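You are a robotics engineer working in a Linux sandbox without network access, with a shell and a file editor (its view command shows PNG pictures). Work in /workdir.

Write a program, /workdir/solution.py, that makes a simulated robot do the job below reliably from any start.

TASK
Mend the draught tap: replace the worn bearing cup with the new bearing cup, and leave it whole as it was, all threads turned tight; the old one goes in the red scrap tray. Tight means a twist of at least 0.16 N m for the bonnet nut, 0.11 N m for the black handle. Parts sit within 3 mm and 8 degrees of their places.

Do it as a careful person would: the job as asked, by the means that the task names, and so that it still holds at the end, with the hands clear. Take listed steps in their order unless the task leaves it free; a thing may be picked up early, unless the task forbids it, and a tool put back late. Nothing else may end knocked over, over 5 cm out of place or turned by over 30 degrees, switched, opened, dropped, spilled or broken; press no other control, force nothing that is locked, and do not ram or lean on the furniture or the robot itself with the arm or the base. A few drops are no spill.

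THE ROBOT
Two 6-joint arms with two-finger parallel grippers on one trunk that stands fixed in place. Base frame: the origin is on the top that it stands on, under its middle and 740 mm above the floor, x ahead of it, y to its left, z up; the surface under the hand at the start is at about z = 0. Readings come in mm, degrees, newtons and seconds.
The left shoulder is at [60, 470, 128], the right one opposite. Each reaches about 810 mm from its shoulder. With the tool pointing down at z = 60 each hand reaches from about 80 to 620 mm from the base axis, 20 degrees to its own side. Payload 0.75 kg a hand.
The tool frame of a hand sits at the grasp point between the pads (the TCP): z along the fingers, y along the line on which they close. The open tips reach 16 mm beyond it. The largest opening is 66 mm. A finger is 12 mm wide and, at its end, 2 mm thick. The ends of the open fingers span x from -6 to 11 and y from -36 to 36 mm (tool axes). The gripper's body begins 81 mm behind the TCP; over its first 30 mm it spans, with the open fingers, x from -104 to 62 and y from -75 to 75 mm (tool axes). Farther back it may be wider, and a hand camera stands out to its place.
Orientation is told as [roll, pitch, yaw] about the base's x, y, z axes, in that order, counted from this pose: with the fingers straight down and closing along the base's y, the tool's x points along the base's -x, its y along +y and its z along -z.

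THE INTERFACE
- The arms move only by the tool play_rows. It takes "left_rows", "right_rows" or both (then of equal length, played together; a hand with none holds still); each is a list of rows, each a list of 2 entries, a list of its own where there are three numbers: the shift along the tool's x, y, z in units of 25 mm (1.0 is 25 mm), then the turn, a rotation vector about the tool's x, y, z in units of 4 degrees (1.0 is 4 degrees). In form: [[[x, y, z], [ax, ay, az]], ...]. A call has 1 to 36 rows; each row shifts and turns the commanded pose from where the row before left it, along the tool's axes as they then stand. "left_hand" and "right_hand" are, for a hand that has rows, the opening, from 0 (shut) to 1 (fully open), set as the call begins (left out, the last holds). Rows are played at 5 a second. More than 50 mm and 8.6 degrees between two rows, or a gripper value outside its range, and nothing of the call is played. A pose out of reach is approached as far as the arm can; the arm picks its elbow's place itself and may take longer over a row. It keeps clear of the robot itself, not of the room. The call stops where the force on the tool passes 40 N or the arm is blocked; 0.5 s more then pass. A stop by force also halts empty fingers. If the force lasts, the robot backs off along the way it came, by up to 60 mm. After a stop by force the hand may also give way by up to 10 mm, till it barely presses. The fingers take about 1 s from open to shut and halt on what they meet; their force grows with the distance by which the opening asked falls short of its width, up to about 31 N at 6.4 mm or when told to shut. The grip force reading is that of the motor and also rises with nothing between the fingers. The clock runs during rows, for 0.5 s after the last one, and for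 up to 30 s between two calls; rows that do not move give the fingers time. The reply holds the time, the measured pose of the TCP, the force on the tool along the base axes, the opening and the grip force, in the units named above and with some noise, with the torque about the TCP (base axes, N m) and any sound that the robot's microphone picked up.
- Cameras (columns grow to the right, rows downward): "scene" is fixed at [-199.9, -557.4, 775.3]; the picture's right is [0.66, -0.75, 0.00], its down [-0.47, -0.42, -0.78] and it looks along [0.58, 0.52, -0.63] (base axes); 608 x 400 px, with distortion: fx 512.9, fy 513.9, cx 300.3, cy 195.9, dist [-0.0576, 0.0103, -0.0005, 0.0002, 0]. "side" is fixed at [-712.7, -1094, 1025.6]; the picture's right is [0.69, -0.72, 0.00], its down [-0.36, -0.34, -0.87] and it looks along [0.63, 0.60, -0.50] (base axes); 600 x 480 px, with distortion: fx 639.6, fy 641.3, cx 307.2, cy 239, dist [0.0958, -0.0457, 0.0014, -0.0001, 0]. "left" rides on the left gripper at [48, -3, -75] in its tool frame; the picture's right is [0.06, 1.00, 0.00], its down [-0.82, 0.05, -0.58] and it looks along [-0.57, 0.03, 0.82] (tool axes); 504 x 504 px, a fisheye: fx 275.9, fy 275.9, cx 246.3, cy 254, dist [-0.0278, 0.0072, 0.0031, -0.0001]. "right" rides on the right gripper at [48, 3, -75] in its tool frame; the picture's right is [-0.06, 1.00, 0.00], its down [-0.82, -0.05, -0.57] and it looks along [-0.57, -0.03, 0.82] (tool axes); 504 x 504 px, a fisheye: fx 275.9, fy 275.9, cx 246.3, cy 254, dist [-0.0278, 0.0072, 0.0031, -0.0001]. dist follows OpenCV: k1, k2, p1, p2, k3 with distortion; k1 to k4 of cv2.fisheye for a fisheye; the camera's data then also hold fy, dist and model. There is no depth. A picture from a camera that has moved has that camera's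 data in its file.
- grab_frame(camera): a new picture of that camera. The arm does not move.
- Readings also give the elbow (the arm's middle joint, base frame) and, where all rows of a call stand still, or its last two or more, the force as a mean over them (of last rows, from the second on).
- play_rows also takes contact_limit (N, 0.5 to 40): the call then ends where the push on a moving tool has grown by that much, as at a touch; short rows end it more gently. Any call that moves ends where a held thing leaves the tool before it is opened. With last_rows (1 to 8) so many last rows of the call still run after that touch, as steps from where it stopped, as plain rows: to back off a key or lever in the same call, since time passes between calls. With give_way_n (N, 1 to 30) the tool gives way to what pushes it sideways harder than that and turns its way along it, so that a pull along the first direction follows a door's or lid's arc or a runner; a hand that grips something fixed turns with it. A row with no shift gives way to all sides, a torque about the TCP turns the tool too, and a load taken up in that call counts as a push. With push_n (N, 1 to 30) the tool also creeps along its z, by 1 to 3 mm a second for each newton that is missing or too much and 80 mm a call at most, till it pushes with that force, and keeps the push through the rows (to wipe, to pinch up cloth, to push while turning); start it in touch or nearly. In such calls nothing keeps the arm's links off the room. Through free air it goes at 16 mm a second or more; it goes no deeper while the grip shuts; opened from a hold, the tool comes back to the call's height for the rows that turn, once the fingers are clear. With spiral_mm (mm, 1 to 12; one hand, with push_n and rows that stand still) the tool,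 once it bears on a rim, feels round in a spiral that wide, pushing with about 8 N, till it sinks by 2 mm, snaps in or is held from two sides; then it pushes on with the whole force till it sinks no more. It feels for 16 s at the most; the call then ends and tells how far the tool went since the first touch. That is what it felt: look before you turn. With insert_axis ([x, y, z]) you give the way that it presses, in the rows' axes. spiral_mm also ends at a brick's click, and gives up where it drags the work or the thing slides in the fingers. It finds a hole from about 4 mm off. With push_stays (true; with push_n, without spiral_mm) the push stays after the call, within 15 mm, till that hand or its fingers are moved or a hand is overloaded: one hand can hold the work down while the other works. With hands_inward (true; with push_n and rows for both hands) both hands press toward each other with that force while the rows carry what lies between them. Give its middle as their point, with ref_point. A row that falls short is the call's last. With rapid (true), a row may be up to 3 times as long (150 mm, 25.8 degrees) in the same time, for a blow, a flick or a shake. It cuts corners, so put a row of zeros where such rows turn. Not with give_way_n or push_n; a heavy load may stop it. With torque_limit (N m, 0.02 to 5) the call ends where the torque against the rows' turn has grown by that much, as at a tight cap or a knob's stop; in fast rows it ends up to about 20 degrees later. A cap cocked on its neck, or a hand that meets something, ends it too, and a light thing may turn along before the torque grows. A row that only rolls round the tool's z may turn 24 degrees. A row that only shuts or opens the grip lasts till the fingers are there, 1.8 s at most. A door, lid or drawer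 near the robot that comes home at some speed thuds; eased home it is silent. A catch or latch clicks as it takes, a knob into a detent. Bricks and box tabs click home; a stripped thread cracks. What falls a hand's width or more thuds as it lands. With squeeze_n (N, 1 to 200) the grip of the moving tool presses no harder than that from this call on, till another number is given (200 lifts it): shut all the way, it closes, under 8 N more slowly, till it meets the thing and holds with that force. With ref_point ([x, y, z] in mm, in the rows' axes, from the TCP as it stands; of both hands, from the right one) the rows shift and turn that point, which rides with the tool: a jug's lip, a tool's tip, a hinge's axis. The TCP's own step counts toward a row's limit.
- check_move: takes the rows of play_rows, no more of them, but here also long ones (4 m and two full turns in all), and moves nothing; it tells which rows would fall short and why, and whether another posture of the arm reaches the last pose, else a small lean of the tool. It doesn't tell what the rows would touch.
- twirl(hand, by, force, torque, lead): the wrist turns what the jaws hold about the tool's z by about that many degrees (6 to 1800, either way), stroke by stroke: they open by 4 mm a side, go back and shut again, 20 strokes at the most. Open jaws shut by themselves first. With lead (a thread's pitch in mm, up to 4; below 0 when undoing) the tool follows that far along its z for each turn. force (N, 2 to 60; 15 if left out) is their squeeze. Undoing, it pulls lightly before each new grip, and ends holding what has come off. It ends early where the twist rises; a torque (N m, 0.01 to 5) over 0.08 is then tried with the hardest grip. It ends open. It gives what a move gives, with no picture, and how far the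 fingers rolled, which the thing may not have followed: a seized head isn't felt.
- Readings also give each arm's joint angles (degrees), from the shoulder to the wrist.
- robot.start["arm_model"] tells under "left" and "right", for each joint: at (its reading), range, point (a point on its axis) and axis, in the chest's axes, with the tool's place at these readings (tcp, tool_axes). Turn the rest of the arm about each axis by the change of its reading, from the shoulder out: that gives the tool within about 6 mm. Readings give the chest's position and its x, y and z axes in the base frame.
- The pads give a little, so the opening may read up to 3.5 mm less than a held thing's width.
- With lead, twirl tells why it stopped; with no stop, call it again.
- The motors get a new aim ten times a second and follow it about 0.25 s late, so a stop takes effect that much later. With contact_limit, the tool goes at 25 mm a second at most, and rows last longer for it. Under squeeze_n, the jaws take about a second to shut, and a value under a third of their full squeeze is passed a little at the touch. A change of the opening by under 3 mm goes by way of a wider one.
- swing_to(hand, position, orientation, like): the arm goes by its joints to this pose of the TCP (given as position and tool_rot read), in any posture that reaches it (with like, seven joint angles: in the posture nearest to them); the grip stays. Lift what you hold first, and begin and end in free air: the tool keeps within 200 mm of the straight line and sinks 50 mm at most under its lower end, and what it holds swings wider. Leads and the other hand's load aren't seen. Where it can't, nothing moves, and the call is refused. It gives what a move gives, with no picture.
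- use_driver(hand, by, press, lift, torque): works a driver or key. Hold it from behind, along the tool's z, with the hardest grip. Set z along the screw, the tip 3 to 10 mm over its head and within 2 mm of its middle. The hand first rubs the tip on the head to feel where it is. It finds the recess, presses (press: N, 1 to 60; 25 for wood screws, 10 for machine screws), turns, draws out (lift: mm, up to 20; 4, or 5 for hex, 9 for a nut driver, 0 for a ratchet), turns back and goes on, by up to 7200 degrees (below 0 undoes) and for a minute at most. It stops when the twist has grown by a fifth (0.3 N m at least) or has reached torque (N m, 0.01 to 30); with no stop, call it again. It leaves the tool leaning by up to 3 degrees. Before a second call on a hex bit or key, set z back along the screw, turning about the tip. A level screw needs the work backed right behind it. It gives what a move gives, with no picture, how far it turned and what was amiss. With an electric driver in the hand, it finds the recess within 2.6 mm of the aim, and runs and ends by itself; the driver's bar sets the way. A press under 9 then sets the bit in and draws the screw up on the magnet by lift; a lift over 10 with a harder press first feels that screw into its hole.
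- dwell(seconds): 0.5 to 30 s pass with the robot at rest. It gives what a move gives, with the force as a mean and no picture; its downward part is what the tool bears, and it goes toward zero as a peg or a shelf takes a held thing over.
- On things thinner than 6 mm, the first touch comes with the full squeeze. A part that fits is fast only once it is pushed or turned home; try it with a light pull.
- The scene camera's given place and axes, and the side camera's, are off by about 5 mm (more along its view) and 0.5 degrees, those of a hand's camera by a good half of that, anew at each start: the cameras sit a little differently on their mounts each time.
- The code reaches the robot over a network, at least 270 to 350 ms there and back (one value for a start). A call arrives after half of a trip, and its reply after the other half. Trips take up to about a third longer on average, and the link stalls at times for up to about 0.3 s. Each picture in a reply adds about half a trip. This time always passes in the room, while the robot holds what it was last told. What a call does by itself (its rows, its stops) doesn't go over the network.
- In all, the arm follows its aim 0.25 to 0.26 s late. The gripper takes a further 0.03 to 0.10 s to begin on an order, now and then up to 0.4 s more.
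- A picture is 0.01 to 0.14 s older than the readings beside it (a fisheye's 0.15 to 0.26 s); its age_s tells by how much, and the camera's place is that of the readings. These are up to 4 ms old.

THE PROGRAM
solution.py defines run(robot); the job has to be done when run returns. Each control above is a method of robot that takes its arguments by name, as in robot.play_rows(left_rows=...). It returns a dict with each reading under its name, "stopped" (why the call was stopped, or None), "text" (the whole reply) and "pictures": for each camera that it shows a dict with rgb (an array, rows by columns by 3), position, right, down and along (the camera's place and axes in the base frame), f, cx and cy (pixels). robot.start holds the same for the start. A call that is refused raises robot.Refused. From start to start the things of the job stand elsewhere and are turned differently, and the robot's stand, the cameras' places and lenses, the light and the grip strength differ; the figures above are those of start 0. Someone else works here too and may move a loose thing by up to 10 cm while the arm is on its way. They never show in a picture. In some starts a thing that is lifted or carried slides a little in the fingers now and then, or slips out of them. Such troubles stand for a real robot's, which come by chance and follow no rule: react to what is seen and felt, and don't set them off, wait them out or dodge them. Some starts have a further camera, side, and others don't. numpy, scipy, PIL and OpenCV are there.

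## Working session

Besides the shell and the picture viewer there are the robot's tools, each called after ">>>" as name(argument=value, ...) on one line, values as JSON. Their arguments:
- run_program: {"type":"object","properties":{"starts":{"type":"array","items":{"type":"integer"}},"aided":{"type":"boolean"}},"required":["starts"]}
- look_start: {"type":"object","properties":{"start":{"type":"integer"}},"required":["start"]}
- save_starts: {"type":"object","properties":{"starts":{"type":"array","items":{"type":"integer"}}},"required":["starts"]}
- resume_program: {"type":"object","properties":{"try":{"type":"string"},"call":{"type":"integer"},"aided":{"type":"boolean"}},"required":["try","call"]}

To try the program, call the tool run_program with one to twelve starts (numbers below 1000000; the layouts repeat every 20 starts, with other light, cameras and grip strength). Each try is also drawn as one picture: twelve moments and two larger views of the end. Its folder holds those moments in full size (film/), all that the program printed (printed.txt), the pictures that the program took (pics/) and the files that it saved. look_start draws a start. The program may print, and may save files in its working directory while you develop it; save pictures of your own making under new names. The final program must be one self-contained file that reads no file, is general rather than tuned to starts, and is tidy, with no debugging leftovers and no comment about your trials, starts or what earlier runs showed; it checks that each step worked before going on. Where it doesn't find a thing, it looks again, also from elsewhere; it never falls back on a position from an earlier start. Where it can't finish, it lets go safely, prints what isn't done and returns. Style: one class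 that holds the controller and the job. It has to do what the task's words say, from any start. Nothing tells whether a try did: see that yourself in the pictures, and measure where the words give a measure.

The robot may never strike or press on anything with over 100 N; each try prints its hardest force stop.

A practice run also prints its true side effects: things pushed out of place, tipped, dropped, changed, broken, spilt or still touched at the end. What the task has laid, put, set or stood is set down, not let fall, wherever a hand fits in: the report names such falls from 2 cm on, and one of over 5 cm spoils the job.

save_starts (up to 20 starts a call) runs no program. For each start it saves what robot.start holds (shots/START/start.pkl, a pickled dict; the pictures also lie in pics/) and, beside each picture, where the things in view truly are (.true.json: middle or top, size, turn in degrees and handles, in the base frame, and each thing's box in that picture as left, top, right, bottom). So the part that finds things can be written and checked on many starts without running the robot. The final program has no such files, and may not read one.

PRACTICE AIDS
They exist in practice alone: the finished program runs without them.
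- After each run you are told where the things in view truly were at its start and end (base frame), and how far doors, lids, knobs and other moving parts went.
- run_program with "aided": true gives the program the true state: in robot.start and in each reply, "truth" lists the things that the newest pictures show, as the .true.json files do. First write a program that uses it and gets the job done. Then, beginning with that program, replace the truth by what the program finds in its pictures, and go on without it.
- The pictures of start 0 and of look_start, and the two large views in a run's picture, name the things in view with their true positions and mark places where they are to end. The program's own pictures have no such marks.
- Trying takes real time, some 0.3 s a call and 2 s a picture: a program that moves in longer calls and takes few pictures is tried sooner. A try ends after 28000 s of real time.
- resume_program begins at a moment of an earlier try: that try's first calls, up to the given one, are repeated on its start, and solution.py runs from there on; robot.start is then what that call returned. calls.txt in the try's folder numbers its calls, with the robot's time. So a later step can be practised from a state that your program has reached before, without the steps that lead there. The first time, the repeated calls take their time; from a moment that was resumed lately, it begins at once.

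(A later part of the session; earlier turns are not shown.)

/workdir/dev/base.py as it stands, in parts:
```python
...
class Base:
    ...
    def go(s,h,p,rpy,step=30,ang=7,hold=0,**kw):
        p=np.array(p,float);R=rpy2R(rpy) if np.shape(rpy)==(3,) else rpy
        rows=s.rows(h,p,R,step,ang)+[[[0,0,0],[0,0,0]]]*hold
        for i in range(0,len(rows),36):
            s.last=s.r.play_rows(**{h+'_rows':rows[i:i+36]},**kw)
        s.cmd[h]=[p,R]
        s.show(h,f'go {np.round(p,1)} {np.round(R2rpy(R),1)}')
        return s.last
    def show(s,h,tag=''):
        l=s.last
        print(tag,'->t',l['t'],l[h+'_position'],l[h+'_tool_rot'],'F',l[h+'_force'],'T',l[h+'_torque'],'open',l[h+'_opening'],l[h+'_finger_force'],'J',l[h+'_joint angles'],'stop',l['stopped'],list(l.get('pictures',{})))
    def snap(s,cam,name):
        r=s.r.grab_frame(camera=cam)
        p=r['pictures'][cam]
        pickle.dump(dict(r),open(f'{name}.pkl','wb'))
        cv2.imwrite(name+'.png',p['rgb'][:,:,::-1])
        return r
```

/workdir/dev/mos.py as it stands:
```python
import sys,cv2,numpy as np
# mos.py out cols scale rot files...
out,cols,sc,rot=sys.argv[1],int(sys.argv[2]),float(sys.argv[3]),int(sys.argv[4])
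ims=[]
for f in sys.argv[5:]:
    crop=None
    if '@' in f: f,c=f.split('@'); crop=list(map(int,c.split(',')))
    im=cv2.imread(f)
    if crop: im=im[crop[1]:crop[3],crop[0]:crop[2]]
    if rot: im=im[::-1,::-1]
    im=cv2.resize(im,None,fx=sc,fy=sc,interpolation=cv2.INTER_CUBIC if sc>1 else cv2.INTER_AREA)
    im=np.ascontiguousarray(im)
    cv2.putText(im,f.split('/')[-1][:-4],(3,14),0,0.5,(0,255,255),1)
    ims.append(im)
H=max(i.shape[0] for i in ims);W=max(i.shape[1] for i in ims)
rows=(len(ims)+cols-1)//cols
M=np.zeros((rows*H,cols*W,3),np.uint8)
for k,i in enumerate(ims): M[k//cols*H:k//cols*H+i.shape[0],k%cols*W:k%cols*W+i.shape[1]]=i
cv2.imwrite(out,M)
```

View /workdir/dev/a.png

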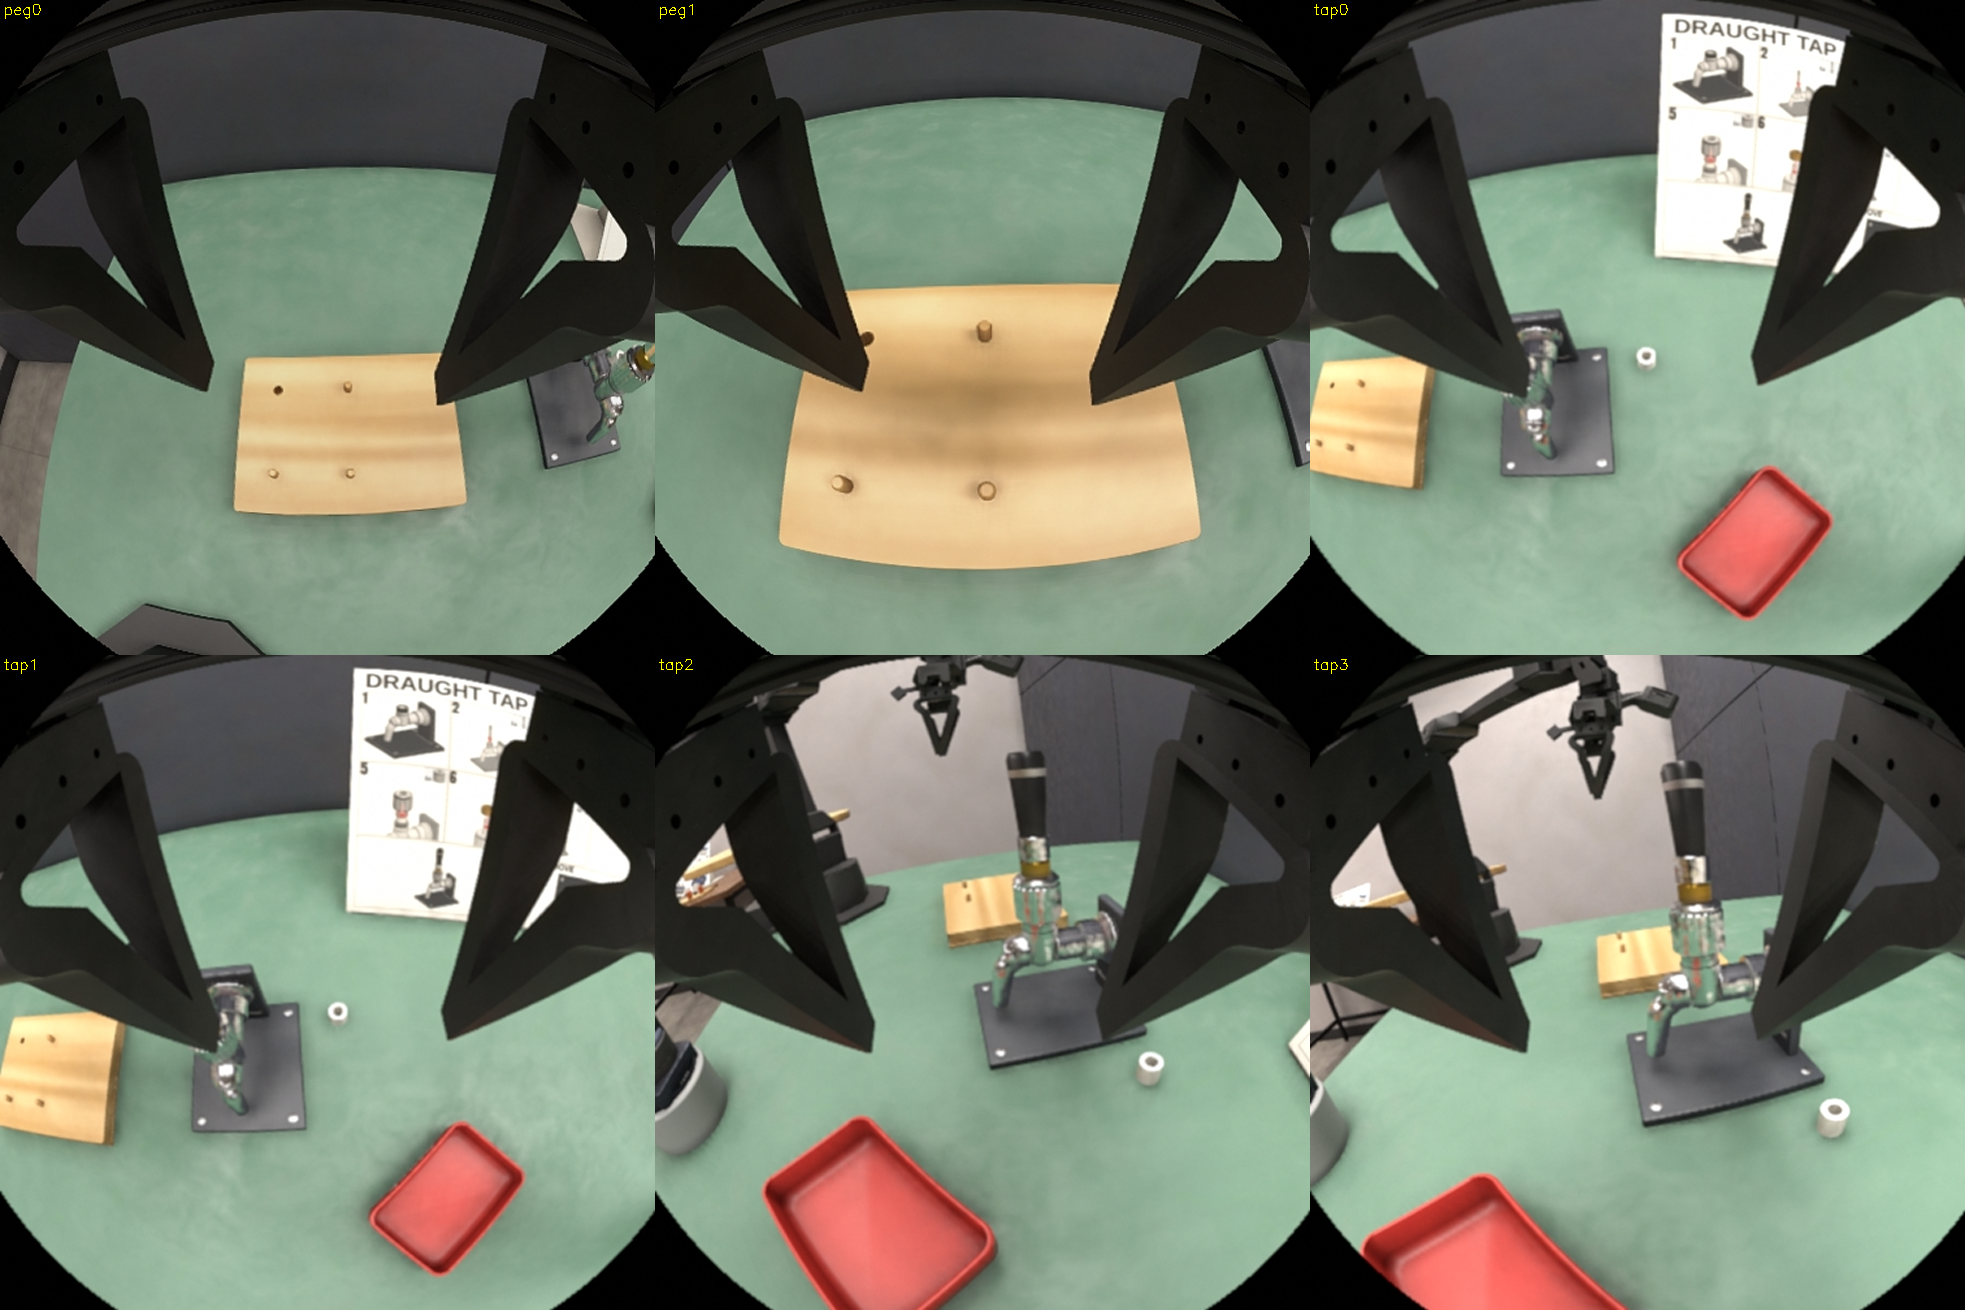

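View /workdir/dev/b.png

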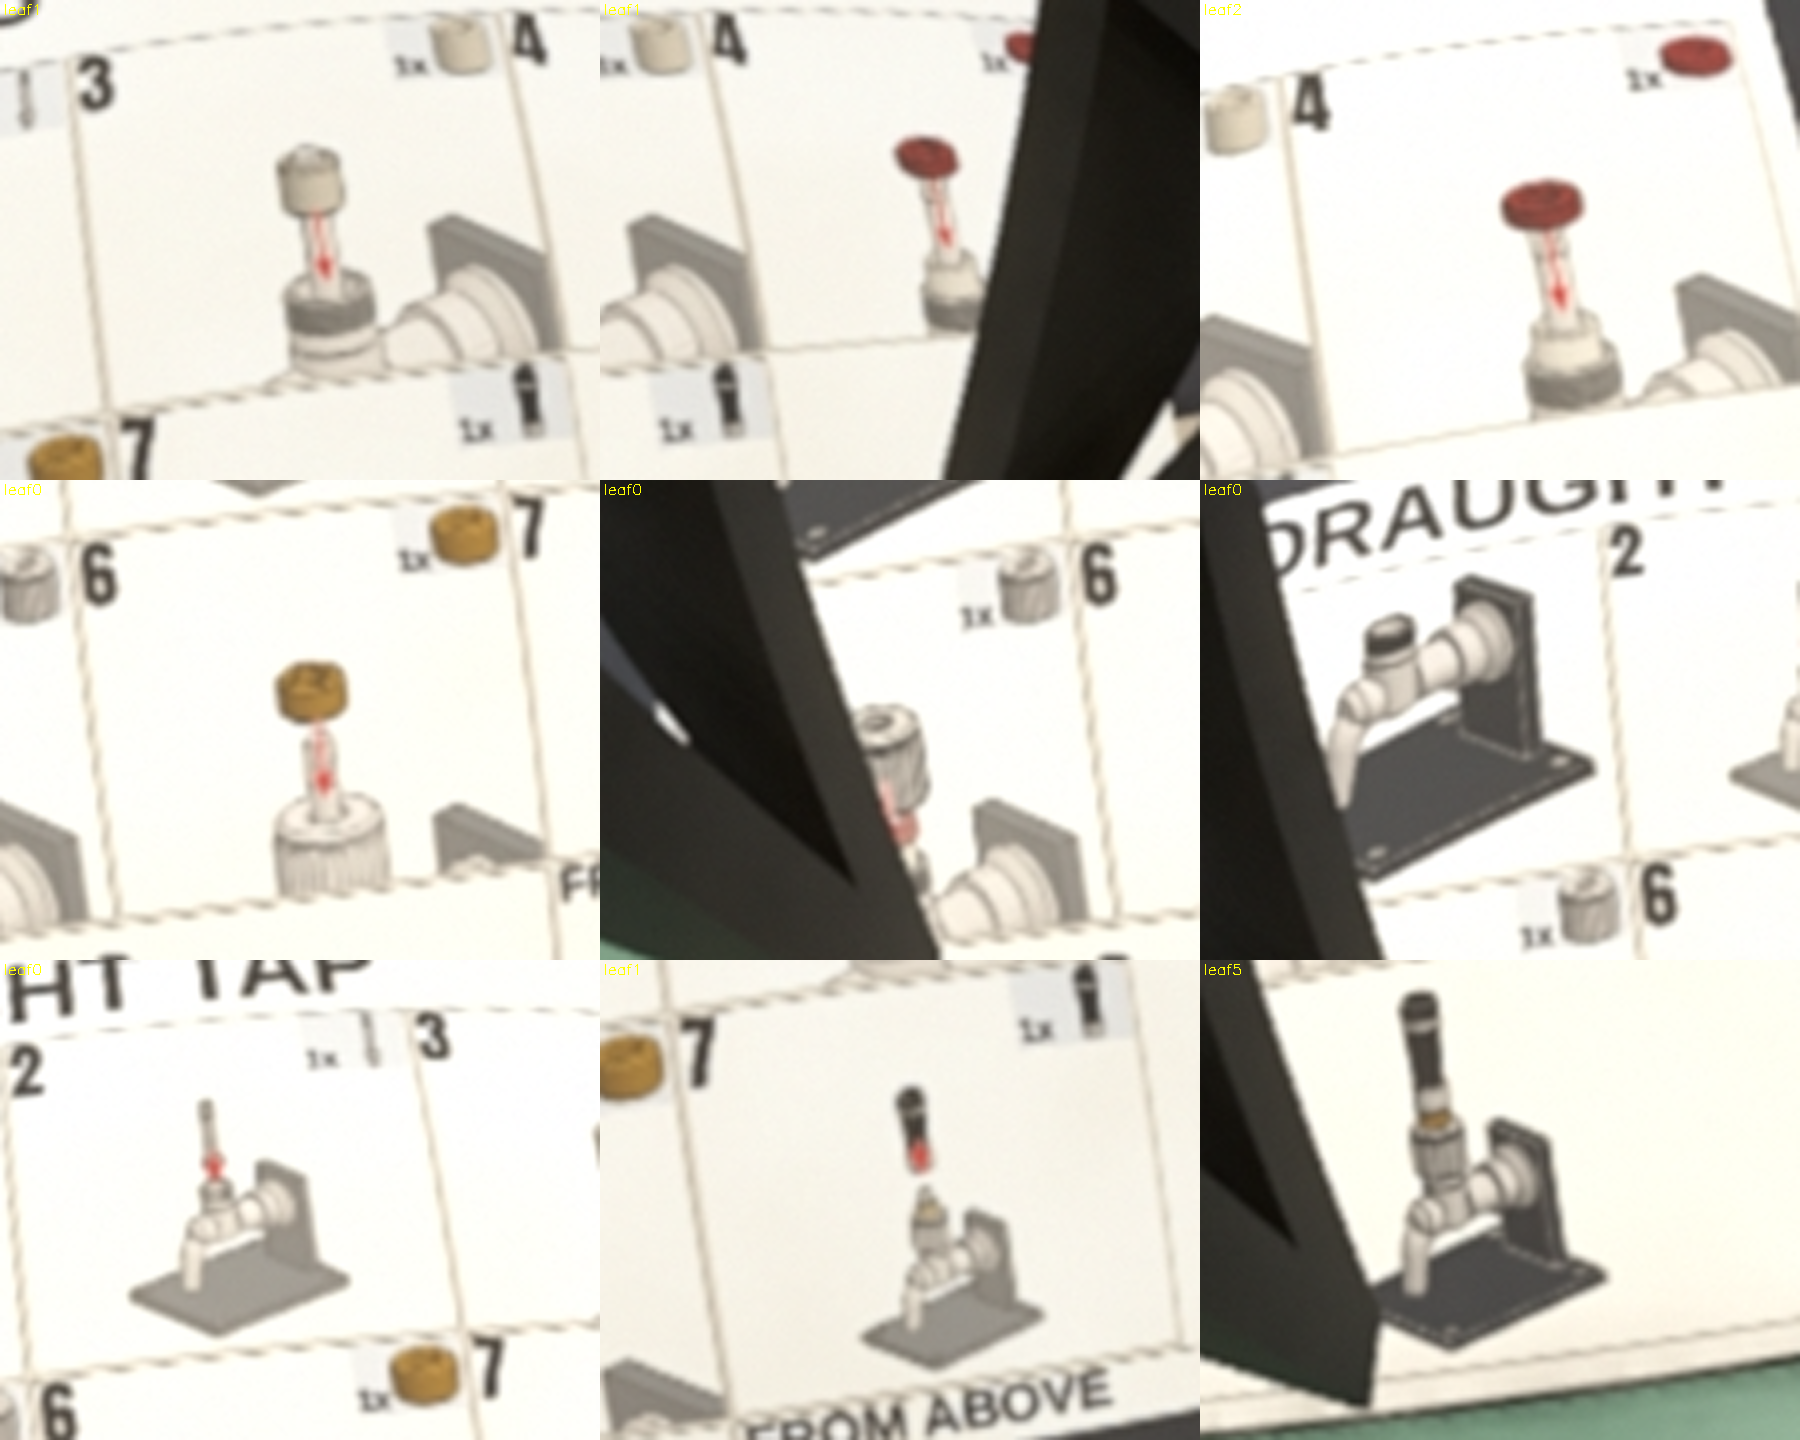

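```bash
cd /workdir; cat > dev/t2.py <<'E'
def run(robot):
    b=Base(robot)
    t0=time.time()
    b.go('right',[260,-250,280],[0,0,0],hold=0)
    b.go('left',[345,70,255],[0,0,0],hold=2)
    print(robot.check_move(left_rows=[[[0,0,-2],[0,0,0]]])['text'])
    b.snap('left','a0')
    for i,yaw in enumerate([-45,-90,-135,-180,-135,-90,-45,0,45,90,45,0]):
        b.go('left',[345,70,255],[0,0,yaw],hold=2)
        b.snap('left',f'r{i}')
    b.go('left',[345,120,240],[0,0,0],hold=2)
    for ax in range(3):
        p=np.array([345,120,240.])
        for d in [1]*8+[-1]*12+[1]*4:
            p[ax]+=d*1.5
            b.go('left',p,[0,0,0],hold=0)
    for i in range(4):
        b.last=robot.dwell(seconds=2); b.show('left','dwell')
    print('real',time.time()-t0)
E
cat dev/base.py dev/t2.py > solution.py
```

```text
(no output)
```

>>> run_program(starts=[0], aided=true)

```text
start 0: the program ran to its end; ended at 130 s after 105 calls; force stops 0; side effects: none; picture: runs/003_start0/film.png
truly, at the start (base frame, mm): new bearing cup middle [401.0, -24.0, 9.0], turned 54.0 degrees; brass collar middle [345.0, 70.0, 130.0], turned -90.0 degrees; bonnet nut middle [345.0, 70.0, 109.0], turned -90.0 degrees; black handle middle [345.0, 70.0, 174.0], turned -90.0 degrees; tap scrap top [208.0, -101.0, 4.0], turned 129.0 degrees; red scrap tray middle [208.0, -101.0, 14.0], turned 129.0 degrees; peg board middle [345.0, 320.0, 16.0], turned -90.0 degrees; leaflet middle [595.0, -271.0, 133.0], turned -100.0 degrees
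truly, at the end (base frame, mm): new bearing cup middle [401.0, -24.0, 9.0], turned 54.0 degrees; brass collar middle [345.0, 70.0, 130.0], turned -90.0 degrees; bonnet nut middle [345.0, 70.0, 109.0], turned -90.0 degrees; black handle middle [345.0, 70.0, 174.0], turned -90.0 degrees; tap scrap top [208.0, -101.0, 4.0], turned 129.0 degrees; peg board middle [345.0, 320.0, 16.0], turned -90.0 degrees; red scrap tray middle [208.0, -101.0, 14.0], turned 129.0 degrees; leaflet middle [595.0, -271.0, 133.0], turned -100.0 degrees
 open 65.9 0.1 J [50.9, 20.2, 0.0, 60.3, -0.1, 99.9, 50.9] stop None []
go [345. 120. 240.] [0. 0. 0.] ->t 109.9 [346.6, 117.7, 237.2] [0.4, 0.2, 0.0] F [4.9, -4.9, 1.2] T [0.02, 0.02, 0.0] open 65.9 0.0 J [50.9, 20.2, 0.0, 60.6, -0.1, 99.6, 50.9] stop None []
go [345.  120.  238.5] [0. 0. 0.] ->t 110.9 [346.5, 117.5, 234.6] [0.4, 0.2, 0.0] F [3.7, -5.5, 1.7] T [0.05, 0.02, -0.01] open 65.9 0.1 J [50.9, 20.2, 0.0, 61.1, -0.1, 99.2, 50.9] stop None []
go [345. 120. 237.] [0. 0. 0.] ->t 111.9 [346.4, 117.4, 233.0] [0.5, 0.2, 0.0] F [5.0, -6.0, 2.5] T [0.02, -0.02, -0.01] open 65.9 0.0 J [50.9, 20.2, 0.0, 61.5, -0.1, 98.9, 50.9] stop None []
go [345.  120.  235.5] [0. 0. 0.] ->t 113.0 [346.6, 117.4, 231.1] [0.5, 0.3, 0.0] F [4.3, -5.5, 2.7] T [0.02, 0.03, 0.05] open 65.9 0.1 J [50.9, 20.2, 0.0, 61.9, -0.1, 98.6, 50.9] stop None []
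go [345. 120. 234.] [0. 0. 0.] ->t 114.0 [346.6, 117.4, 229.5] [0.6, 0.3, 0.0] F [4.1, -5.6, 1.6] T [0.05, 0.05, 0.0] open 65.9 0.1 J [50.9, 20.1, 0.0, 62.1, -0.1, 98.4, 50.9] stop None []
go [345.  120.  235.5] [0. 0. 0.] ->t 115.0 [346.5, 117.5, 229.5] [0.6, 0.3, 0.0] F [3.5, -4.4, 0.8] T [-0.06, -0.01, 0.01] open 65.9 0.0 J [50.9, 20.1, 0.0, 62.2, -0.1, 98.4, 50.9] stop None []
go [345. 120. 237.] [0. 0. 0.] ->t 116.1 [345.8, 118.3, 229.9] [0.7, 0.4, 0.0] F [2.6, -2.4, -0.5] T [-0.02, -0.03, 0.01] open 65.9 0.1 J [50.9, 20.1, 0.0, 62.2, -0.1, 98.6, 50.9] stop None []
go [345.  120.  238.5] [0. 0. 0.] ->t 117.1 [345.1, 119.3, 230.8] [1.0, 0.6, 0.0] F [-0.7, 1.6, -3.7] T [-0.02, -0.05, 0.06] open 65.9 0.1 J [50.9, 20.1, 0.0, 62.1, -0.1, 99.0, 50.9] stop None []
go [345. 120. 240.] [0. 0. 0.] ->t 118.1 [345.0, 119.5, 231.7] [0.9, 0.6, 0.0] F [-1.5, 1.5, -3.4] T [-0.03, -0.05, 0.01] open 65.9 0.0 J [50.9, 20.1, 0.0, 61.9, -0.1, 99.2, 50.9] stop None []
dwell ->t 120.9 [345.3, 119.0, 234.0] [0.7, 0.4, 0.0] F [-1.5, 2.7, -2.7] T [-0.07, -0.02, -0.01] open 65.9 0.0 J [50.9, 20.0, 0.0, 61.5, -0.1, 99.3, 50.9] stop None []
dwell ->t 123.7 [345.6, 118.7, 234.7] [0.7, 0.4, 0.0] F [-1.4, 0.6, -1.1] T [-0.04, -0.03, 0.02] open 65.9 0.0 J [50.9, 20.0, 0.0, 61.4, -0.1, 99.4, 50.9] stop None []
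dwell ->t 126.5 [345.7, 118.6, 235.2] [0.6, 0.3, 0.0] F [0.1, 0.8, -2.2] T [-0.01, -0.01, 0.01] open 65.9 0.1 J [50.9, 20.0, 0.0, 61.3, -0.1, 99.4, 50.9] stop None []
dwell ->t 129.4 [345.4, 118.9, 235.7] [0.6, 0.3, 0.0] F [0.2, 0.0, -0.7] T [-0.03, -0.03, 0.0] open 65.9 0.0 J [50.9, 20.0, 0.0, 61.3, -0.1, 99.4, 50.9] stop None []
real 168.07895803451538
```

```bash
cd /workdir; R=$(ls -d runs/* | tail -1); sed -e 's/open.*J/J/' -e 's/stop None \[\]//' $R/printed.txt | cut -c1-210; python3 dev/mos.py dev/a.png 4 0.9 0 $R/a0.png $R/r{0,1,2,3,8,9,11}.png
```

```text
go [ 260. -250.  280.] [0. 0. 0.] ->t 2.0 [259.7, -248.4, 280.4] [0.2, -0.1, -0.1] F [3.1, 3.3, 3.5] T [-0.01, 0.0, -0.07] J [48.0, -11.0, 0.0, 92.1, 0.1, 98.7, 48.0] 
go [345.  70. 255.] [0. 0. 0.] ->t 4.4 [347.2, 71.9, 253.4] [0.4, 0.1, 0.0] F [-5.6, 7.8, -4.9] T [-0.09, -0.03, -0.09] J [54.2, 32.3, 0.0, 37.6, -0.1, 110.5, 54.2] 
left hand would fall short: row 1 (row 1: joint 5 at its end (1 is at the shoulder); short by 22.0 mm and 0.0 degrees; no clear posture reaches the last pose from here; it does with the tool turned by [-30.0, 0
go [345.  70. 255.] [  0.   0. -45.] ->t 7.8 [347.3, 71.6, 253.6] [0.2, 0.2, -44.5] F [-4.4, 5.8, -2.9] T [-0.07, 0.01, 0.06] J [54.3, 32.3, 0.0, 37.5, -0.2, 110.5, 9.7] 
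go [345.  70. 255.] [  0.   0. -90.] ->t 10.9 [347.3, 71.5, 253.7] [0.0, 0.3, -89.1] F [-4.8, 5.1, -3.4] T [0.01, 0.04, 0.05] J [54.3, 32.3, 0.0, 37.4, -0.3, 110.6, -34.9] 
go [345.  70. 255.] [   0.    0. -135.] ->t 14.1 [347.4, 71.4, 253.9] [-0.2, 0.3, -134.2] F [-4.4, 6.7, -4.2] T [-0.06, 0.05, 0.05] J [54.3, 32.4, 0.0, 37.3, -0.4, 110.6, -80.0] 
go [345.  70. 255.] [   0.    0. -180.] ->t 17.2 [347.1, 71.1, 254.1] [-0.3, 0.1, -179.2] F [-3.3, 5.7, -3.0] T [-0.02, 0.03, 0.0] J [54.4, 32.4, 0.0, 37.2, -0.3, 110.6, -125.0] 
go [345.  70. 255.] [   0.    0. -135.] ->t 20.3 [346.4, 70.9, 254.5] [-0.2, 0.2, -135.1] F [-3.8, 6.3, -3.8] T [0.0, -0.08, -0.04] J [54.4, 32.4, 0.0, 37.1, -0.2, 110.7, -80.8] 
go [345.  70. 255.] [  0.   0. -90.] ->t 23.4 [346.5, 70.6, 254.7] [-0.1, 0.4, -90.3] F [-3.7, 6.4, -4.3] T [-0.03, 0.02, -0.06] J [54.4, 32.8, 0.0, 36.4, -0.2, 111.2, -36.0] 
go [345.  70. 255.] [  0.   0. -45.] ->t 26.5 [346.2, 70.6, 255.0] [0.2, 0.4, -45.3] F [-6.0, 8.0, -5.0] T [-0.07, 0.01, -0.04] J [54.4, 32.9, 0.0, 36.1, -0.2, 111.5, 9.1] 
go [345.  70. 255.] [0. 0. 0.] ->t 29.6 [346.7, 69.5, 254.5] [0.3, 0.1, 0.0] F [1.8, -1.7, 1.9] T [0.01, 0.07, -0.1] J [54.5, 33.0, 0.0, 36.1, -0.1, 111.2, 54.4] 
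go [345.  70. 255.] [ 0.  0. 45.] ->t 32.8 [346.5, 69.5, 254.3] [0.3, -0.2, 44.9] F [1.5, -1.0, 0.2] T [0.01, 0.02, -0.08] J [54.5, 33.0, 0.0, 36.2, -0.1, 111.1, 99.3] 
go [345.  70. 255.] [ 0.  0. 90.] ->t 35.9 [347.1, 67.9, 251.6] [0.1, -0.2, 89.6] F [4.0, -5.4, 3.2] T [0.02, -0.02, -0.05] J [54.5, 33.0, 0.0, 36.6, 0.0, 110.6, 144.1] 
go [345.  70. 255.] [ 0.  0. 45.] ->t 39.0 [347.5, 68.2, 251.9] [0.1, -0.3, 45.2] F [4.7, -5.2, 3.6] T [-0.01, 0.04, 0.06] J [54.5, 33.0, 0.0, 36.6, -0.2, 110.6, 99.6] 
go [345.  70. 255.] [0. 0. 0.] ->t 42.1 [346.2, 70.2, 255.3] [0.6, 0.1, 0.6] F [-2.0, 2.2, -1.2] T [0.0, 0.09, 0.06] J [54.5, 33.0, 0.0, 35.9, -0.2, 111.6, 55.0] 
go [345. 120. 240.] [0. 0. 0.] ->t 44.3 [346.6, 116.4, 233.5] [0.6, 0.5, 0.0] F [4.4, -6.4, 2.8] T [0.04, 0.06, 0.03] J [51.0, 20.7, 0.0, 60.6, 0.0, 99.6, 50.9] 
go [346.5 120.  240. ] [0. 0. 0.] ->t 45.3 [346.5, 116.7, 233.2] [0.6, 0.5, 0.0] F [3.9, -4.2, 1.5] T [-0.05, 0.0, 0.04] J [51.0, 20.6, 0.0, 60.8, 0.0, 99.4, 50.9] 
go [348. 120. 240.] [0. 0. 0.] ->t 46.3 [346.1, 117.3, 233.5] [0.8, 0.6, -0.1] F [-2.8, 2.5, -3.0] T [-0.1, -0.04, 0.08] J [51.0, 20.5, 0.0, 60.8, 0.0, 99.6, 50.8] 
go [349.5 120.  240. ] [0. 0. 0.] ->t 47.3 [347.0, 117.8, 234.6] [0.7, 0.5, -0.1] F [-3.8, 2.9, -2.1] T [-0.08, -0.01, 0.05] J [50.9, 20.5, 0.0, 60.6, 0.0, 99.8, 50.7] 
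go [351. 120. 240.] [0. 0. 0.] ->t 48.5 [348.2, 118.2, 237.1] [0.4, 0.3, -0.1] F [-4.1, 3.8, -2.9] T [-0.02, 0.03, 0.06] J [50.7, 20.5, 0.0, 60.2, 0.0, 99.9, 50.5] 
go [352.5 120.  240. ] [0. 0. 0.] ->t 49.5 [349.3, 118.7, 238.9] [0.3, 0.2, -0.1] F [-4.4, 4.7, -4.4] T [-0.07, -0.02, 0.06] J [50.5, 20.5, 0.0, 59.8, 0.0, 100.0, 50.4] 
go [354. 120. 240.] [0. 0. 0.] ->t 50.5 [350.9, 118.4, 239.3] [0.2, 0.1, -0.1] F [-4.8, 5.2, -4.2] T [-0.05, -0.01, 0.05] J [50.4, 20.7, 0.0, 59.5, 0.0, 100.1, 50.3] 
go [355.5 120.  240. ] [0. 0. 0.] ->t 51.5 [352.5, 118.4, 239.7] [0.2, 0.1, -0.1] F [-5.2, 5.0, -3.9] T [-0.04, -0.01, 0.04] J [50.3, 20.9, 0.0, 59.1, 0.0, 100.3, 50.1] 
go [357. 120. 240.] [0. 0. 0.] ->t 52.5 [353.6, 118.0, 240.2] [0.2, 0.1, -0.1] F [-5.5, 5.0, -3.0] T [-0.04, 0.0, 0.06] J [50.2, 21.2, 0.0, 58.6, 0.0, 100.5, 50.0] 
go [355.5 120.  240. ] [0. 0. 0.] ->t 53.5 [353.9, 117.8, 240.3] [0.1, 0.0, -0.1] F [-0.7, -0.1, -0.5] T [-0.03, 0.04, 0.04] J [50.1, 21.2, 0.0, 58.5, 0.0, 100.4, 50.0] 
go [354. 120. 240.] [0. 0. 0.] ->t 54.7 [354.3, 117.7, 239.5] [0.1, 0.0, -0.1] F [2.9, -4.4, 1.6] T [0.03, 0.07, -0.02] J [50.1, 21.2, 0.0, 58.6, 0.0, 100.3, 50.0] 
go [352.5 120.  240. ] [0. 0. 0.] ->t 55.7 [354.0, 118.0, 237.8] [0.2, 0.1, -0.1] F [3.3, -5.0, 2.9] T [-0.01, 0.03, -0.01] J [50.1, 21.2, 0.0, 58.9, 0.0, 100.2, 50.0] 
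go [351. 120. 240.] [0. 0. 0.] ->t 56.7 [353.9, 118.1, 237.5] [0.3, 0.2, -0.1] F [3.7, -4.6, 2.6] T [0.01, 0.01, -0.04] J [50.1, 21.2, 0.0, 59.0, 0.0, 100.2, 50.0] 
go [349.5 120.  240. ] [0. 0. 0.] ->t 57.7 [353.2, 118.6, 234.3] [0.6, 0.4, 0.0] F [5.5, -5.9, 3.0] T [-0.01, 0.03, -0.07] J [50.2, 21.2, 0.0, 59.6, 0.0, 99.9, 50.1] 
go [348. 120. 240.] [0. 0. 0.] ->t 58.8 [352.8, 118.8, 233.7] [0.6, 0.4, 0.1] F [6.0, -6.3, 4.3] T [0.02, 0.06, -0.08] J [50.2, 21.2, 0.0, 59.8, 0.0, 99.8, 50.2] 
go [346.5 120.  240. ] [0. 0. 0.] ->t 59.8 [351.1, 118.6, 233.3] [0.6, 0.4, 0.1] F [5.2, -5.6, 2.0] T [0.03, 0.03, -0.1] J [50.4, 20.8, 0.0, 60.4, 0.0, 99.6, 50.4] 
go [345. 120. 240.] [0. 0. 0.] ->t 60.8 [348.9, 118.9, 233.8] [0.6, 0.4, 0.1] F [6.1, -5.9, 2.7] T [0.02, 0.03, -0.04] J [50.5, 20.5, 0.0, 60.7, 0.0, 99.5, 50.5] 
go [343.5 120.  240. ] [0. 0. 0.] ->t 61.9 [348.0, 118.2, 234.1] [0.6, 0.4, 0.1] F [6.1, -6.1, 3.5] T [0.05, 0.01, -0.1] J [50.7, 20.5, 0.0, 60.8, 0.0, 99.5, 50.7] 
go [342. 120. 240.] [0. 0. 0.] ->t 62.9 [347.1, 119.2, 233.5] [0.6, 0.4, 0.1] F [5.2, -5.2, 3.0] T [0.03, 0.06, -0.06] J [50.7, 20.1, 0.0, 61.4, 0.0, 99.2, 50.7] 
go [340.5 120.  240. ] [0. 0. 0.] ->t 63.9 [345.0, 119.2, 233.6] [0.6, 0.4, 0.0] F [5.7, -6.2, 2.8] T [0.01, 0.06, -0.09] J [50.9, 19.8, 0.0, 61.9, 0.0, 99.0, 50.9] 
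go [339. 120. 240.] [0. 0. 0.] ->t 64.9 [343.7, 118.5, 233.3] [0.6, 0.4, 0.0] F [5.6, -6.2, 3.3] T [0.0, 0.02, -0.07] J [51.1, 19.7, 0.0, 62.1, 0.0, 99.0, 51.1] 
go [340.5 120.  240. ] [0. 0. 0.] ->t 66.0 [343.6, 118.5, 233.3] [0.6, 0.4, 0.0] F [4.0, -4.8, 2.8] T [-0.01, 0.04, -0.05] J [51.1, 19.7, 0.0, 62.1, 0.0, 99.0, 51.1] 
go [342. 120. 240.] [0. 0. 0.] ->t 67.0 [343.1, 119.3, 233.5] [0.8, 0.5, 0.0] F [-0.1, -0.1, -1.2] T [-0.02, -0.02, -0.01] J [51.1, 19.6, 0.0, 62.2, 0.0, 99.1, 51.1] 
go [343.5 120.  240. ] [0. 0. 0.] ->t 68.0 [343.1, 119.1, 235.1] [0.7, 0.4, 0.0] F [-2.7, 3.0, -3.0] T [-0.04, 0.0, 0.02] J [51.1, 19.6, 0.0, 61.9, 0.0, 99.3, 51.1] 
go [345. 120. 240.] [0. 0. 0.] ->t 69.0 [343.2, 119.1, 235.4] [0.6, 0.4, 0.0] F [-2.4, 2.5, -3.1] T [-0.04, -0.01, 0.03] J [51.1, 19.6, 0.0, 61.8, 0.0, 99.3, 51.1] 
go [345.  121.5 240. ] [0. 0. 0.] ->t 70.0 [343.3, 119.1, 235.6] [0.6, 0.4, 0.0] F [-2.4, 1.8, -3.2] T [-0.06, 0.01, 0.12] J [51.1, 19.6, 0.0, 61.8, 0.0, 99.3, 51.1] 
go [345. 123. 240.] [0. 0. 0.] ->t 71.1 [344.0, 118.4, 236.0] [0.4, 0.2, -0.1] F [3.0, -5.7, 2.3] T [0.06, 0.05, 0.07] J [51.1, 19.6, 0.0, 61.8, -0.1, 99.1, 50.9] 
go [345.  124.5 240. ] [0. 0. 0.] ->t 72.1 [344.1, 119.6, 233.9] [0.6, 0.4, -0.1] F [4.4, -6.3, 2.6] T [-0.02, -0.01, 0.04] J [51.0, 19.6, 0.0, 62.1, -0.1, 99.0, 50.8] 
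go [345. 126. 240.] [0. 0. 0.] ->t 73.1 [344.1, 121.3, 233.9] [0.6, 0.4, -0.1] F [4.6, -7.0, 2.2] T [0.05, 0.07, 0.09] J [50.9, 19.4, 0.0, 62.6, -0.1, 98.9, 50.7] 
go [345.  127.5 240. ] [0. 0. 0.] ->t 74.1 [344.6, 122.7, 234.3] [0.6, 0.4, -0.1] F [4.9, -7.1, 1.8] T [0.0, 0.06, 0.04] J [50.7, 19.1, 0.0, 62.8, -0.1, 98.8, 50.6] 
go [345. 129. 240.] [0. 0. 0.] ->t 75.1 [344.8, 124.4, 233.7] [0.6, 0.4, -0.1] F [4.8, -6.7, 2.7] T [0.03, 0.0, 0.08] J [50.6, 18.9, 0.0, 63.3, -0.1, 98.6, 50.4] 
go [345.  130.5 240. ] [0. 0. 0.] ->t 76.1 [345.3, 125.3, 234.6] [0.6, 0.4, -0.1] F [4.6, -6.9, 2.2] T [-0.02, -0.02, 0.05] J [50.4, 18.7, 0.0, 63.3, -0.1, 98.6, 50.3] 
go [345. 132. 240.] [0. 0. 0.] ->t 77.2 [345.1, 127.0, 234.5] [0.6, 0.4, -0.1] F [4.2, -6.6, 2.7] T [0.01, 0.04, 0.02] J [50.3, 18.4, 0.0, 63.9, -0.1, 98.5, 50.2] 
go [345.  130.5 240. ] [0. 0. 0.] ->t 78.2 [345.0, 127.1, 234.5] [0.6, 0.4, -0.1] F [3.8, -5.5, 1.9] T [0.01, 0.03, 0.03] J [50.3, 18.4, 0.0, 63.9, -0.1, 98.5, 50.2] 
go [345. 129. 240.] [0. 0. 0.] ->t 79.2 [344.8, 127.5, 234.6] [0.7, 0.5, -0.1] F [-1.2, 1.2, -2.4] T [0.0, -0.03, 0.03] J [50.3, 18.4, 0.0, 63.9, -0.1, 98.6, 50.2] 
go [345.  127.5 240. ] [0. 0. 0.] ->t 80.2 [344.6, 127.8, 235.4] [0.7, 0.5, -0.1] F [-2.9, 3.9, -2.2] T [-0.06, 0.0, -0.02] J [50.3, 18.4, 0.0, 63.8, -0.1, 98.7, 50.2] 
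go [345. 126. 240.] [0. 0. 0.] ->t 81.3 [345.2, 127.2, 237.0] [0.5, 0.3, -0.1] F [-2.6, 3.7, -3.5] T [-0.08, -0.04, -0.03] J [50.3, 18.4, 0.0, 63.5, -0.1, 98.8, 50.2] 
go [345.  124.5 240. ] [0. 0. 0.] ->t 82.3 [345.7, 126.3, 239.6] [0.2, 0.1, -0.1] F [-4.2, 6.1, -3.2] T [-0.03, -0.02, -0.04] J [50.3, 18.4, 0.0, 63.0, -0.1, 98.9, 50.2] 
go [345. 123. 240.] [0. 0. 0.] ->t 83.3 [346.3, 125.4, 239.9] [0.2, 0.1, 0.1] F [-3.9, 5.2, -3.7] T [-0.04, -0.02, -0.01] J [50.3, 18.6, 0.0, 62.4, -0.1, 99.2, 50.3] 
go [345.  121.5 240. ] [0. 0. 0.] ->t 84.3 [346.9, 124.4, 239.7] [0.2, 0.0, 0.1] F [-3.7, 5.7, -3.6] T [-0.07, -0.02, -0.08] J [50.3, 18.9, 0.0, 62.1, -0.1, 99.2, 50.4] 
go [345. 120. 240.] [0. 0. 0.] ->t 85.4 [347.1, 122.7, 239.5] [0.2, 0.0, 0.1] F [-4.1, 6.7, -3.7] T [-0.04, -0.06, -0.05] J [50.4, 19.2, 0.0, 61.7, -0.1, 99.3, 50.5] 
go [345.  118.5 240. ] [0. 0. 0.] ->t 86.4 [345.9, 121.4, 239.9] [0.2, 0.0, 0.1] F [-4.2, 6.2, -3.4] T [-0.05, -0.06, -0.08] J [50.7, 19.3, 0.0, 61.5, -0.1, 99.4, 50.7] 
go [345. 117. 240.] [0. 0. 0.] ->t 87.4 [345.9, 120.0, 240.3] [0.2, 0.0, 0.0] F [-4.0, 6.1, -3.2] T [-0.04, 0.0, -0.07] J [50.8, 19.6, 0.0, 61.0, -0.1, 99.7, 50.8] 
go [345.  115.5 240. ] [0. 0. 0.] ->t 88.4 [346.2, 118.4, 239.6] [0.2, 0.0, 0.0] F [-4.3, 5.9, -3.6] T [-0.03, -0.03, -0.03] J [50.9, 19.9, 0.0, 60.6, -0.1, 99.7, 50.9] 
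go [345. 114. 240.] [0. 0. 0.] ->t 89.4 [346.8, 117.4, 240.0] [0.2, 0.1, 0.0] F [-3.0, 5.5, -2.9] T [-0.04, -0.02, -0.04] J [50.9, 20.3, 0.0, 60.0, -0.1, 100.0, 50.9] 
go [345.  115.5 240. ] [0. 0. 0.] ->t 90.5 [346.8, 117.2, 240.1] [0.2, 0.0, 0.0] F [-2.7, 4.8, -2.2] T [-0.04, 0.0, -0.05] J [50.9, 20.3, 0.0, 59.9, -0.1, 100.0, 50.9] 
go [345. 117. 240.] [0. 0. 0.] ->t 91.5 [347.3, 116.4, 240.0] [0.0, -0.1, 0.0] F [2.3, -3.1, 1.9] T [0.03, 0.06, 0.0] J [50.9, 20.3, 0.0, 59.9, -0.1, 99.8, 50.9] 
go [345.  118.5 240. ] [0. 0. 0.] ->t 92.5 [347.2, 116.7, 239.0] [0.1, 0.0, 0.0] F [3.7, -3.2, 2.7] T [0.04, 0.04, -0.04] J [50.9, 20.3, 0.0, 60.1, -0.1, 99.7, 50.9] 
go [345. 120. 240.] [0. 0. 0.] ->t 93.5 [346.4, 117.2, 236.0] [0.4, 0.2, 0.0] F [4.6, -5.4, 1.5] T [0.04, 0.03, -0.04] J [50.9, 20.3, 0.0, 60.7, -0.1, 99.5, 50.9] 
go [345.  120.  241.5] [0. 0. 0.] ->t 94.6 [346.2, 117.9, 235.9] [0.6, 0.3, 0.0] F [1.4, -1.4, 0.2] T [-0.03, 0.01, 0.05] J [50.9, 20.3, 0.0, 60.8, -0.1, 99.7, 50.9] 
go [345. 120. 243.] [0. 0. 0.] ->t 95.6 [345.1, 118.9, 236.9] [0.9, 0.6, 0.0] F [-2.1, 2.2, -3.0] T [-0.02, -0.02, 0.02] J [50.9, 20.2, 0.0, 60.6, -0.1, 100.2, 50.9] 
go [345.  120.  244.5] [0. 0. 0.] ->t 96.6 [344.8, 119.3, 237.5] [0.9, 0.6, 0.0] F [-1.7, 2.3, -2.8] T [-0.01, -0.06, 0.05] J [50.9, 20.2, 0.0, 60.5, -0.1, 100.4, 50.9] 
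go [345. 120. 246.] [0. 0. 0.] ->t 97.7 [345.1, 119.1, 241.2] [0.7, 0.4, 0.0] F [-3.4, 2.7, -2.4] T [-0.01, -0.02, -0.02] J [50.9, 20.2, 0.0, 59.8, -0.1, 100.8, 50.9] 
go [345.  120.  247.5] [0. 0. 0.] ->t 98.7 [344.9, 119.4, 242.6] [0.7, 0.4, 0.0] F [-2.5, 2.5, -3.0] T [-0.03, -0.01, -0.02] J [50.9, 20.2, 0.0, 59.6, -0.1, 101.1, 50.9] 
go [345. 120. 249.] [0. 0. 0.] ->t 99.7 [345.0, 119.3, 245.6] [0.6, 0.3, 0.0] F [-2.1, 3.1, -3.0] T [-0.02, -0.02, -0.01] J [50.9, 20.2, 0.0, 59.0, -0.1, 101.4, 50.9] 
go [345.  120.  250.5] [0. 0. 0.] ->t 100.7 [344.8, 119.5, 245.8] [0.6, 0.4, 0.0] F [-2.3, 2.4, -2.3] T [-0.02, 0.0, 0.02] J [50.9, 20.2, 0.0, 59.0, -0.1, 101.6, 50.9] 
go [345. 120. 252.] [0. 0. 0.] ->t 101.7 [344.7, 119.4, 248.8] [0.5, 0.3, 0.0] F [-3.0, 5.1, -3.8] T [-0.03, -0.06, -0.05] J [50.9, 20.2, 0.0, 58.4, -0.1, 102.0, 50.9] 
go [345.  120.  250.5] [0. 0. 0.] ->t 102.8 [345.0, 119.1, 248.9] [0.4, 0.2, 0.0] F [-2.2, 1.5, -2.1] T [0.04, 0.05, 0.03] J [50.9, 20.2, 0.0, 58.3, -0.1, 101.9, 50.9] 
go [345. 120. 249.] [0. 0. 0.] ->t 103.8 [345.8, 118.1, 248.6] [0.1, -0.1, 0.0] F [2.2, -3.8, 2.8] T [0.03, 0.01, 0.03] J [50.9, 20.2, 0.0, 58.4, -0.1, 101.4, 50.9] 
go [345.  120.  247.5] [0. 0. 0.] ->t 104.8 [345.9, 117.9, 248.4] [0.0, -0.1, 0.0] F [2.0, -2.1, 2.8] T [0.03, 0.04, -0.01] J [50.9, 20.2, 0.0, 58.4, -0.1, 101.3, 50.9] 
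go [345. 120. 246.] [0. 0. 0.] ->t 105.8 [346.0, 118.1, 244.1] [0.3, 0.1, 0.0] F [3.9, -4.7, 1.8] T [0.02, 0.0, 0.04] J [50.9, 20.2, 0.0, 59.3, -0.1, 100.8, 50.9] 
go [345.  120.  244.5] [0. 0. 0.] ->t 106.8 [346.3, 117.6, 243.3] [0.2, 0.0, 0.0] F [2.9, -4.1, 2.9] T [0.0, 0.01, -0.01] J [50.9, 20.2, 0.0, 59.4, -0.1, 100.6, 50.9] 
go [345. 120. 243.] [0. 0. 0.] ->t 107.8 [346.6, 117.4, 242.0] [0.2, 0.0, 0.0] F [3.2, -3.4, 2.7] T [0.02, 0.04, 0.06] J [50.9, 20.2, 0.0, 59.7, -0.1, 100.3, 50.9] 
go [345.  120.  241.5] [0. 0. 0.] ->t 108.9 [346.5, 117.6, 238.9] [0.3, 0.1, 0.0] F [3.0, -5.3, 3.0] T [0.05, 0.0, -0.01] J [50.9, 20.2, 0.0, 60.3, -0.1, 99.9, 50.9] 
go [345. 120. 240.] [0. 0. 0.] ->t 109.9 [346.6, 117.7, 237.2] [0.4, 0.2, 0.0] F [4.9, -4.9, 1.2] T [0.02, 0.02, 0.0] J [50.9, 20.2, 0.0, 60.6, -0.1, 99.6, 50.9] 
go [345.  120.  238.5] [0. 0. 0.] ->t 110.9 [346.5, 117.5, 234.6] [0.4, 0.2, 0.0] F [3.7, -5.5, 1.7] T [0.05, 0.02, -0.01] J [50.9, 20.2, 0.0, 61.1, -0.1, 99.2, 50.9] 
go [345. 120. 237.] [0. 0. 0.] ->t 111.9 [346.4, 117.4, 233.0] [0.5, 0.2, 0.0] F [5.0, -6.0, 2.5] T [0.02, -0.02, -0.01] J [50.9, 20.2, 0.0, 61.5, -0.1, 98.9, 50.9] 
go [345.  120.  235.5] [0. 0. 0.] ->t 113.0 [346.6, 117.4, 231.1] [0.5, 0.3, 0.0] F [4.3, -5.5, 2.7] T [0.02, 0.03, 0.05] J [50.9, 20.2, 0.0, 61.9, -0.1, 98.6, 50.9] 
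go [345. 120. 234.] [0. 0. 0.] ->t 114.0 [346.6, 117.4, 229.5] [0.6, 0.3, 0.0] F [4.1, -5.6, 1.6] T [0.05, 0.05, 0.0] J [50.9, 20.1, 0.0, 62.1, -0.1, 98.4, 50.9] 
go [345.  120.  235.5] [0. 0. 0.] ->t 115.0 [346.5, 117.5, 229.5] [0.6, 0.3, 0.0] F [3.5, -4.4, 0.8] T [-0.06, -0.01, 0.01] J [50.9, 20.1, 0.0, 62.2, -0.1, 98.4, 50.9] 
go [345. 120. 237.] [0. 0. 0.] ->t 116.1 [345.8, 118.3, 229.9] [0.7, 0.4, 0.0] F [2.6, -2.4, -0.5] T [-0.02, -0.03, 0.01] J [50.9, 20.1, 0.0, 62.2, -0.1, 98.6, 50.9] 
go [345.  120.  238.5] [0. 0. 0.] ->t 117.1 [345.1, 119.3, 230.8] [1.0, 0.6, 0.0] F [-0.7, 1.6, -3.7] T [-0.02, -0.05, 0.06] J [50.9, 20.1, 0.0, 62.1, -0.1, 99.0, 50.9] 
go [345. 120. 240.] [0. 0. 0.] ->t 118.1 [345.0, 119.5, 231.7] [0.9, 0.6, 0.0] F [-1.5, 1.5, -3.4] T [-0.03, -0.05, 0.01] J [50.9, 20.1, 0.0, 61.9, -0.1, 99.2, 50.9] 
dwell ->t 120.9 [345.3, 119.0, 234.0] [0.7, 0.4, 0.0] F [-1.5, 2.7, -2.7] T [-0.07, -0.02, -0.01] J [50.9, 20.0, 0.0, 61.5, -0.1, 99.3, 50.9] 
dwell ->t 123.7 [345.6, 118.7, 234.7] [0.7, 0.4, 0.0] F [-1.4, 0.6, -1.1] T [-0.04, -0.03, 0.02] J [50.9, 20.0, 0.0, 61.4, -0.1, 99.4, 50.9] 
dwell ->t 126.5 [345.7, 118.6, 235.2] [0.6, 0.3, 0.0] F [0.1, 0.8, -2.2] T [-0.01, -0.01, 0.01] J [50.9, 20.0, 0.0, 61.3, -0.1, 99.4, 50.9] 
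dwell ->t 129.4 [345.4, 118.9, 235.7] [0.6, 0.3, 0.0] F [0.2, 0.0, -0.7] T [-0.03, -0.03, 0.0] J [50.9, 20.0, 0.0, 61.3, -0.1, 99.4, 50.9] 
real 168.07895803451538
```

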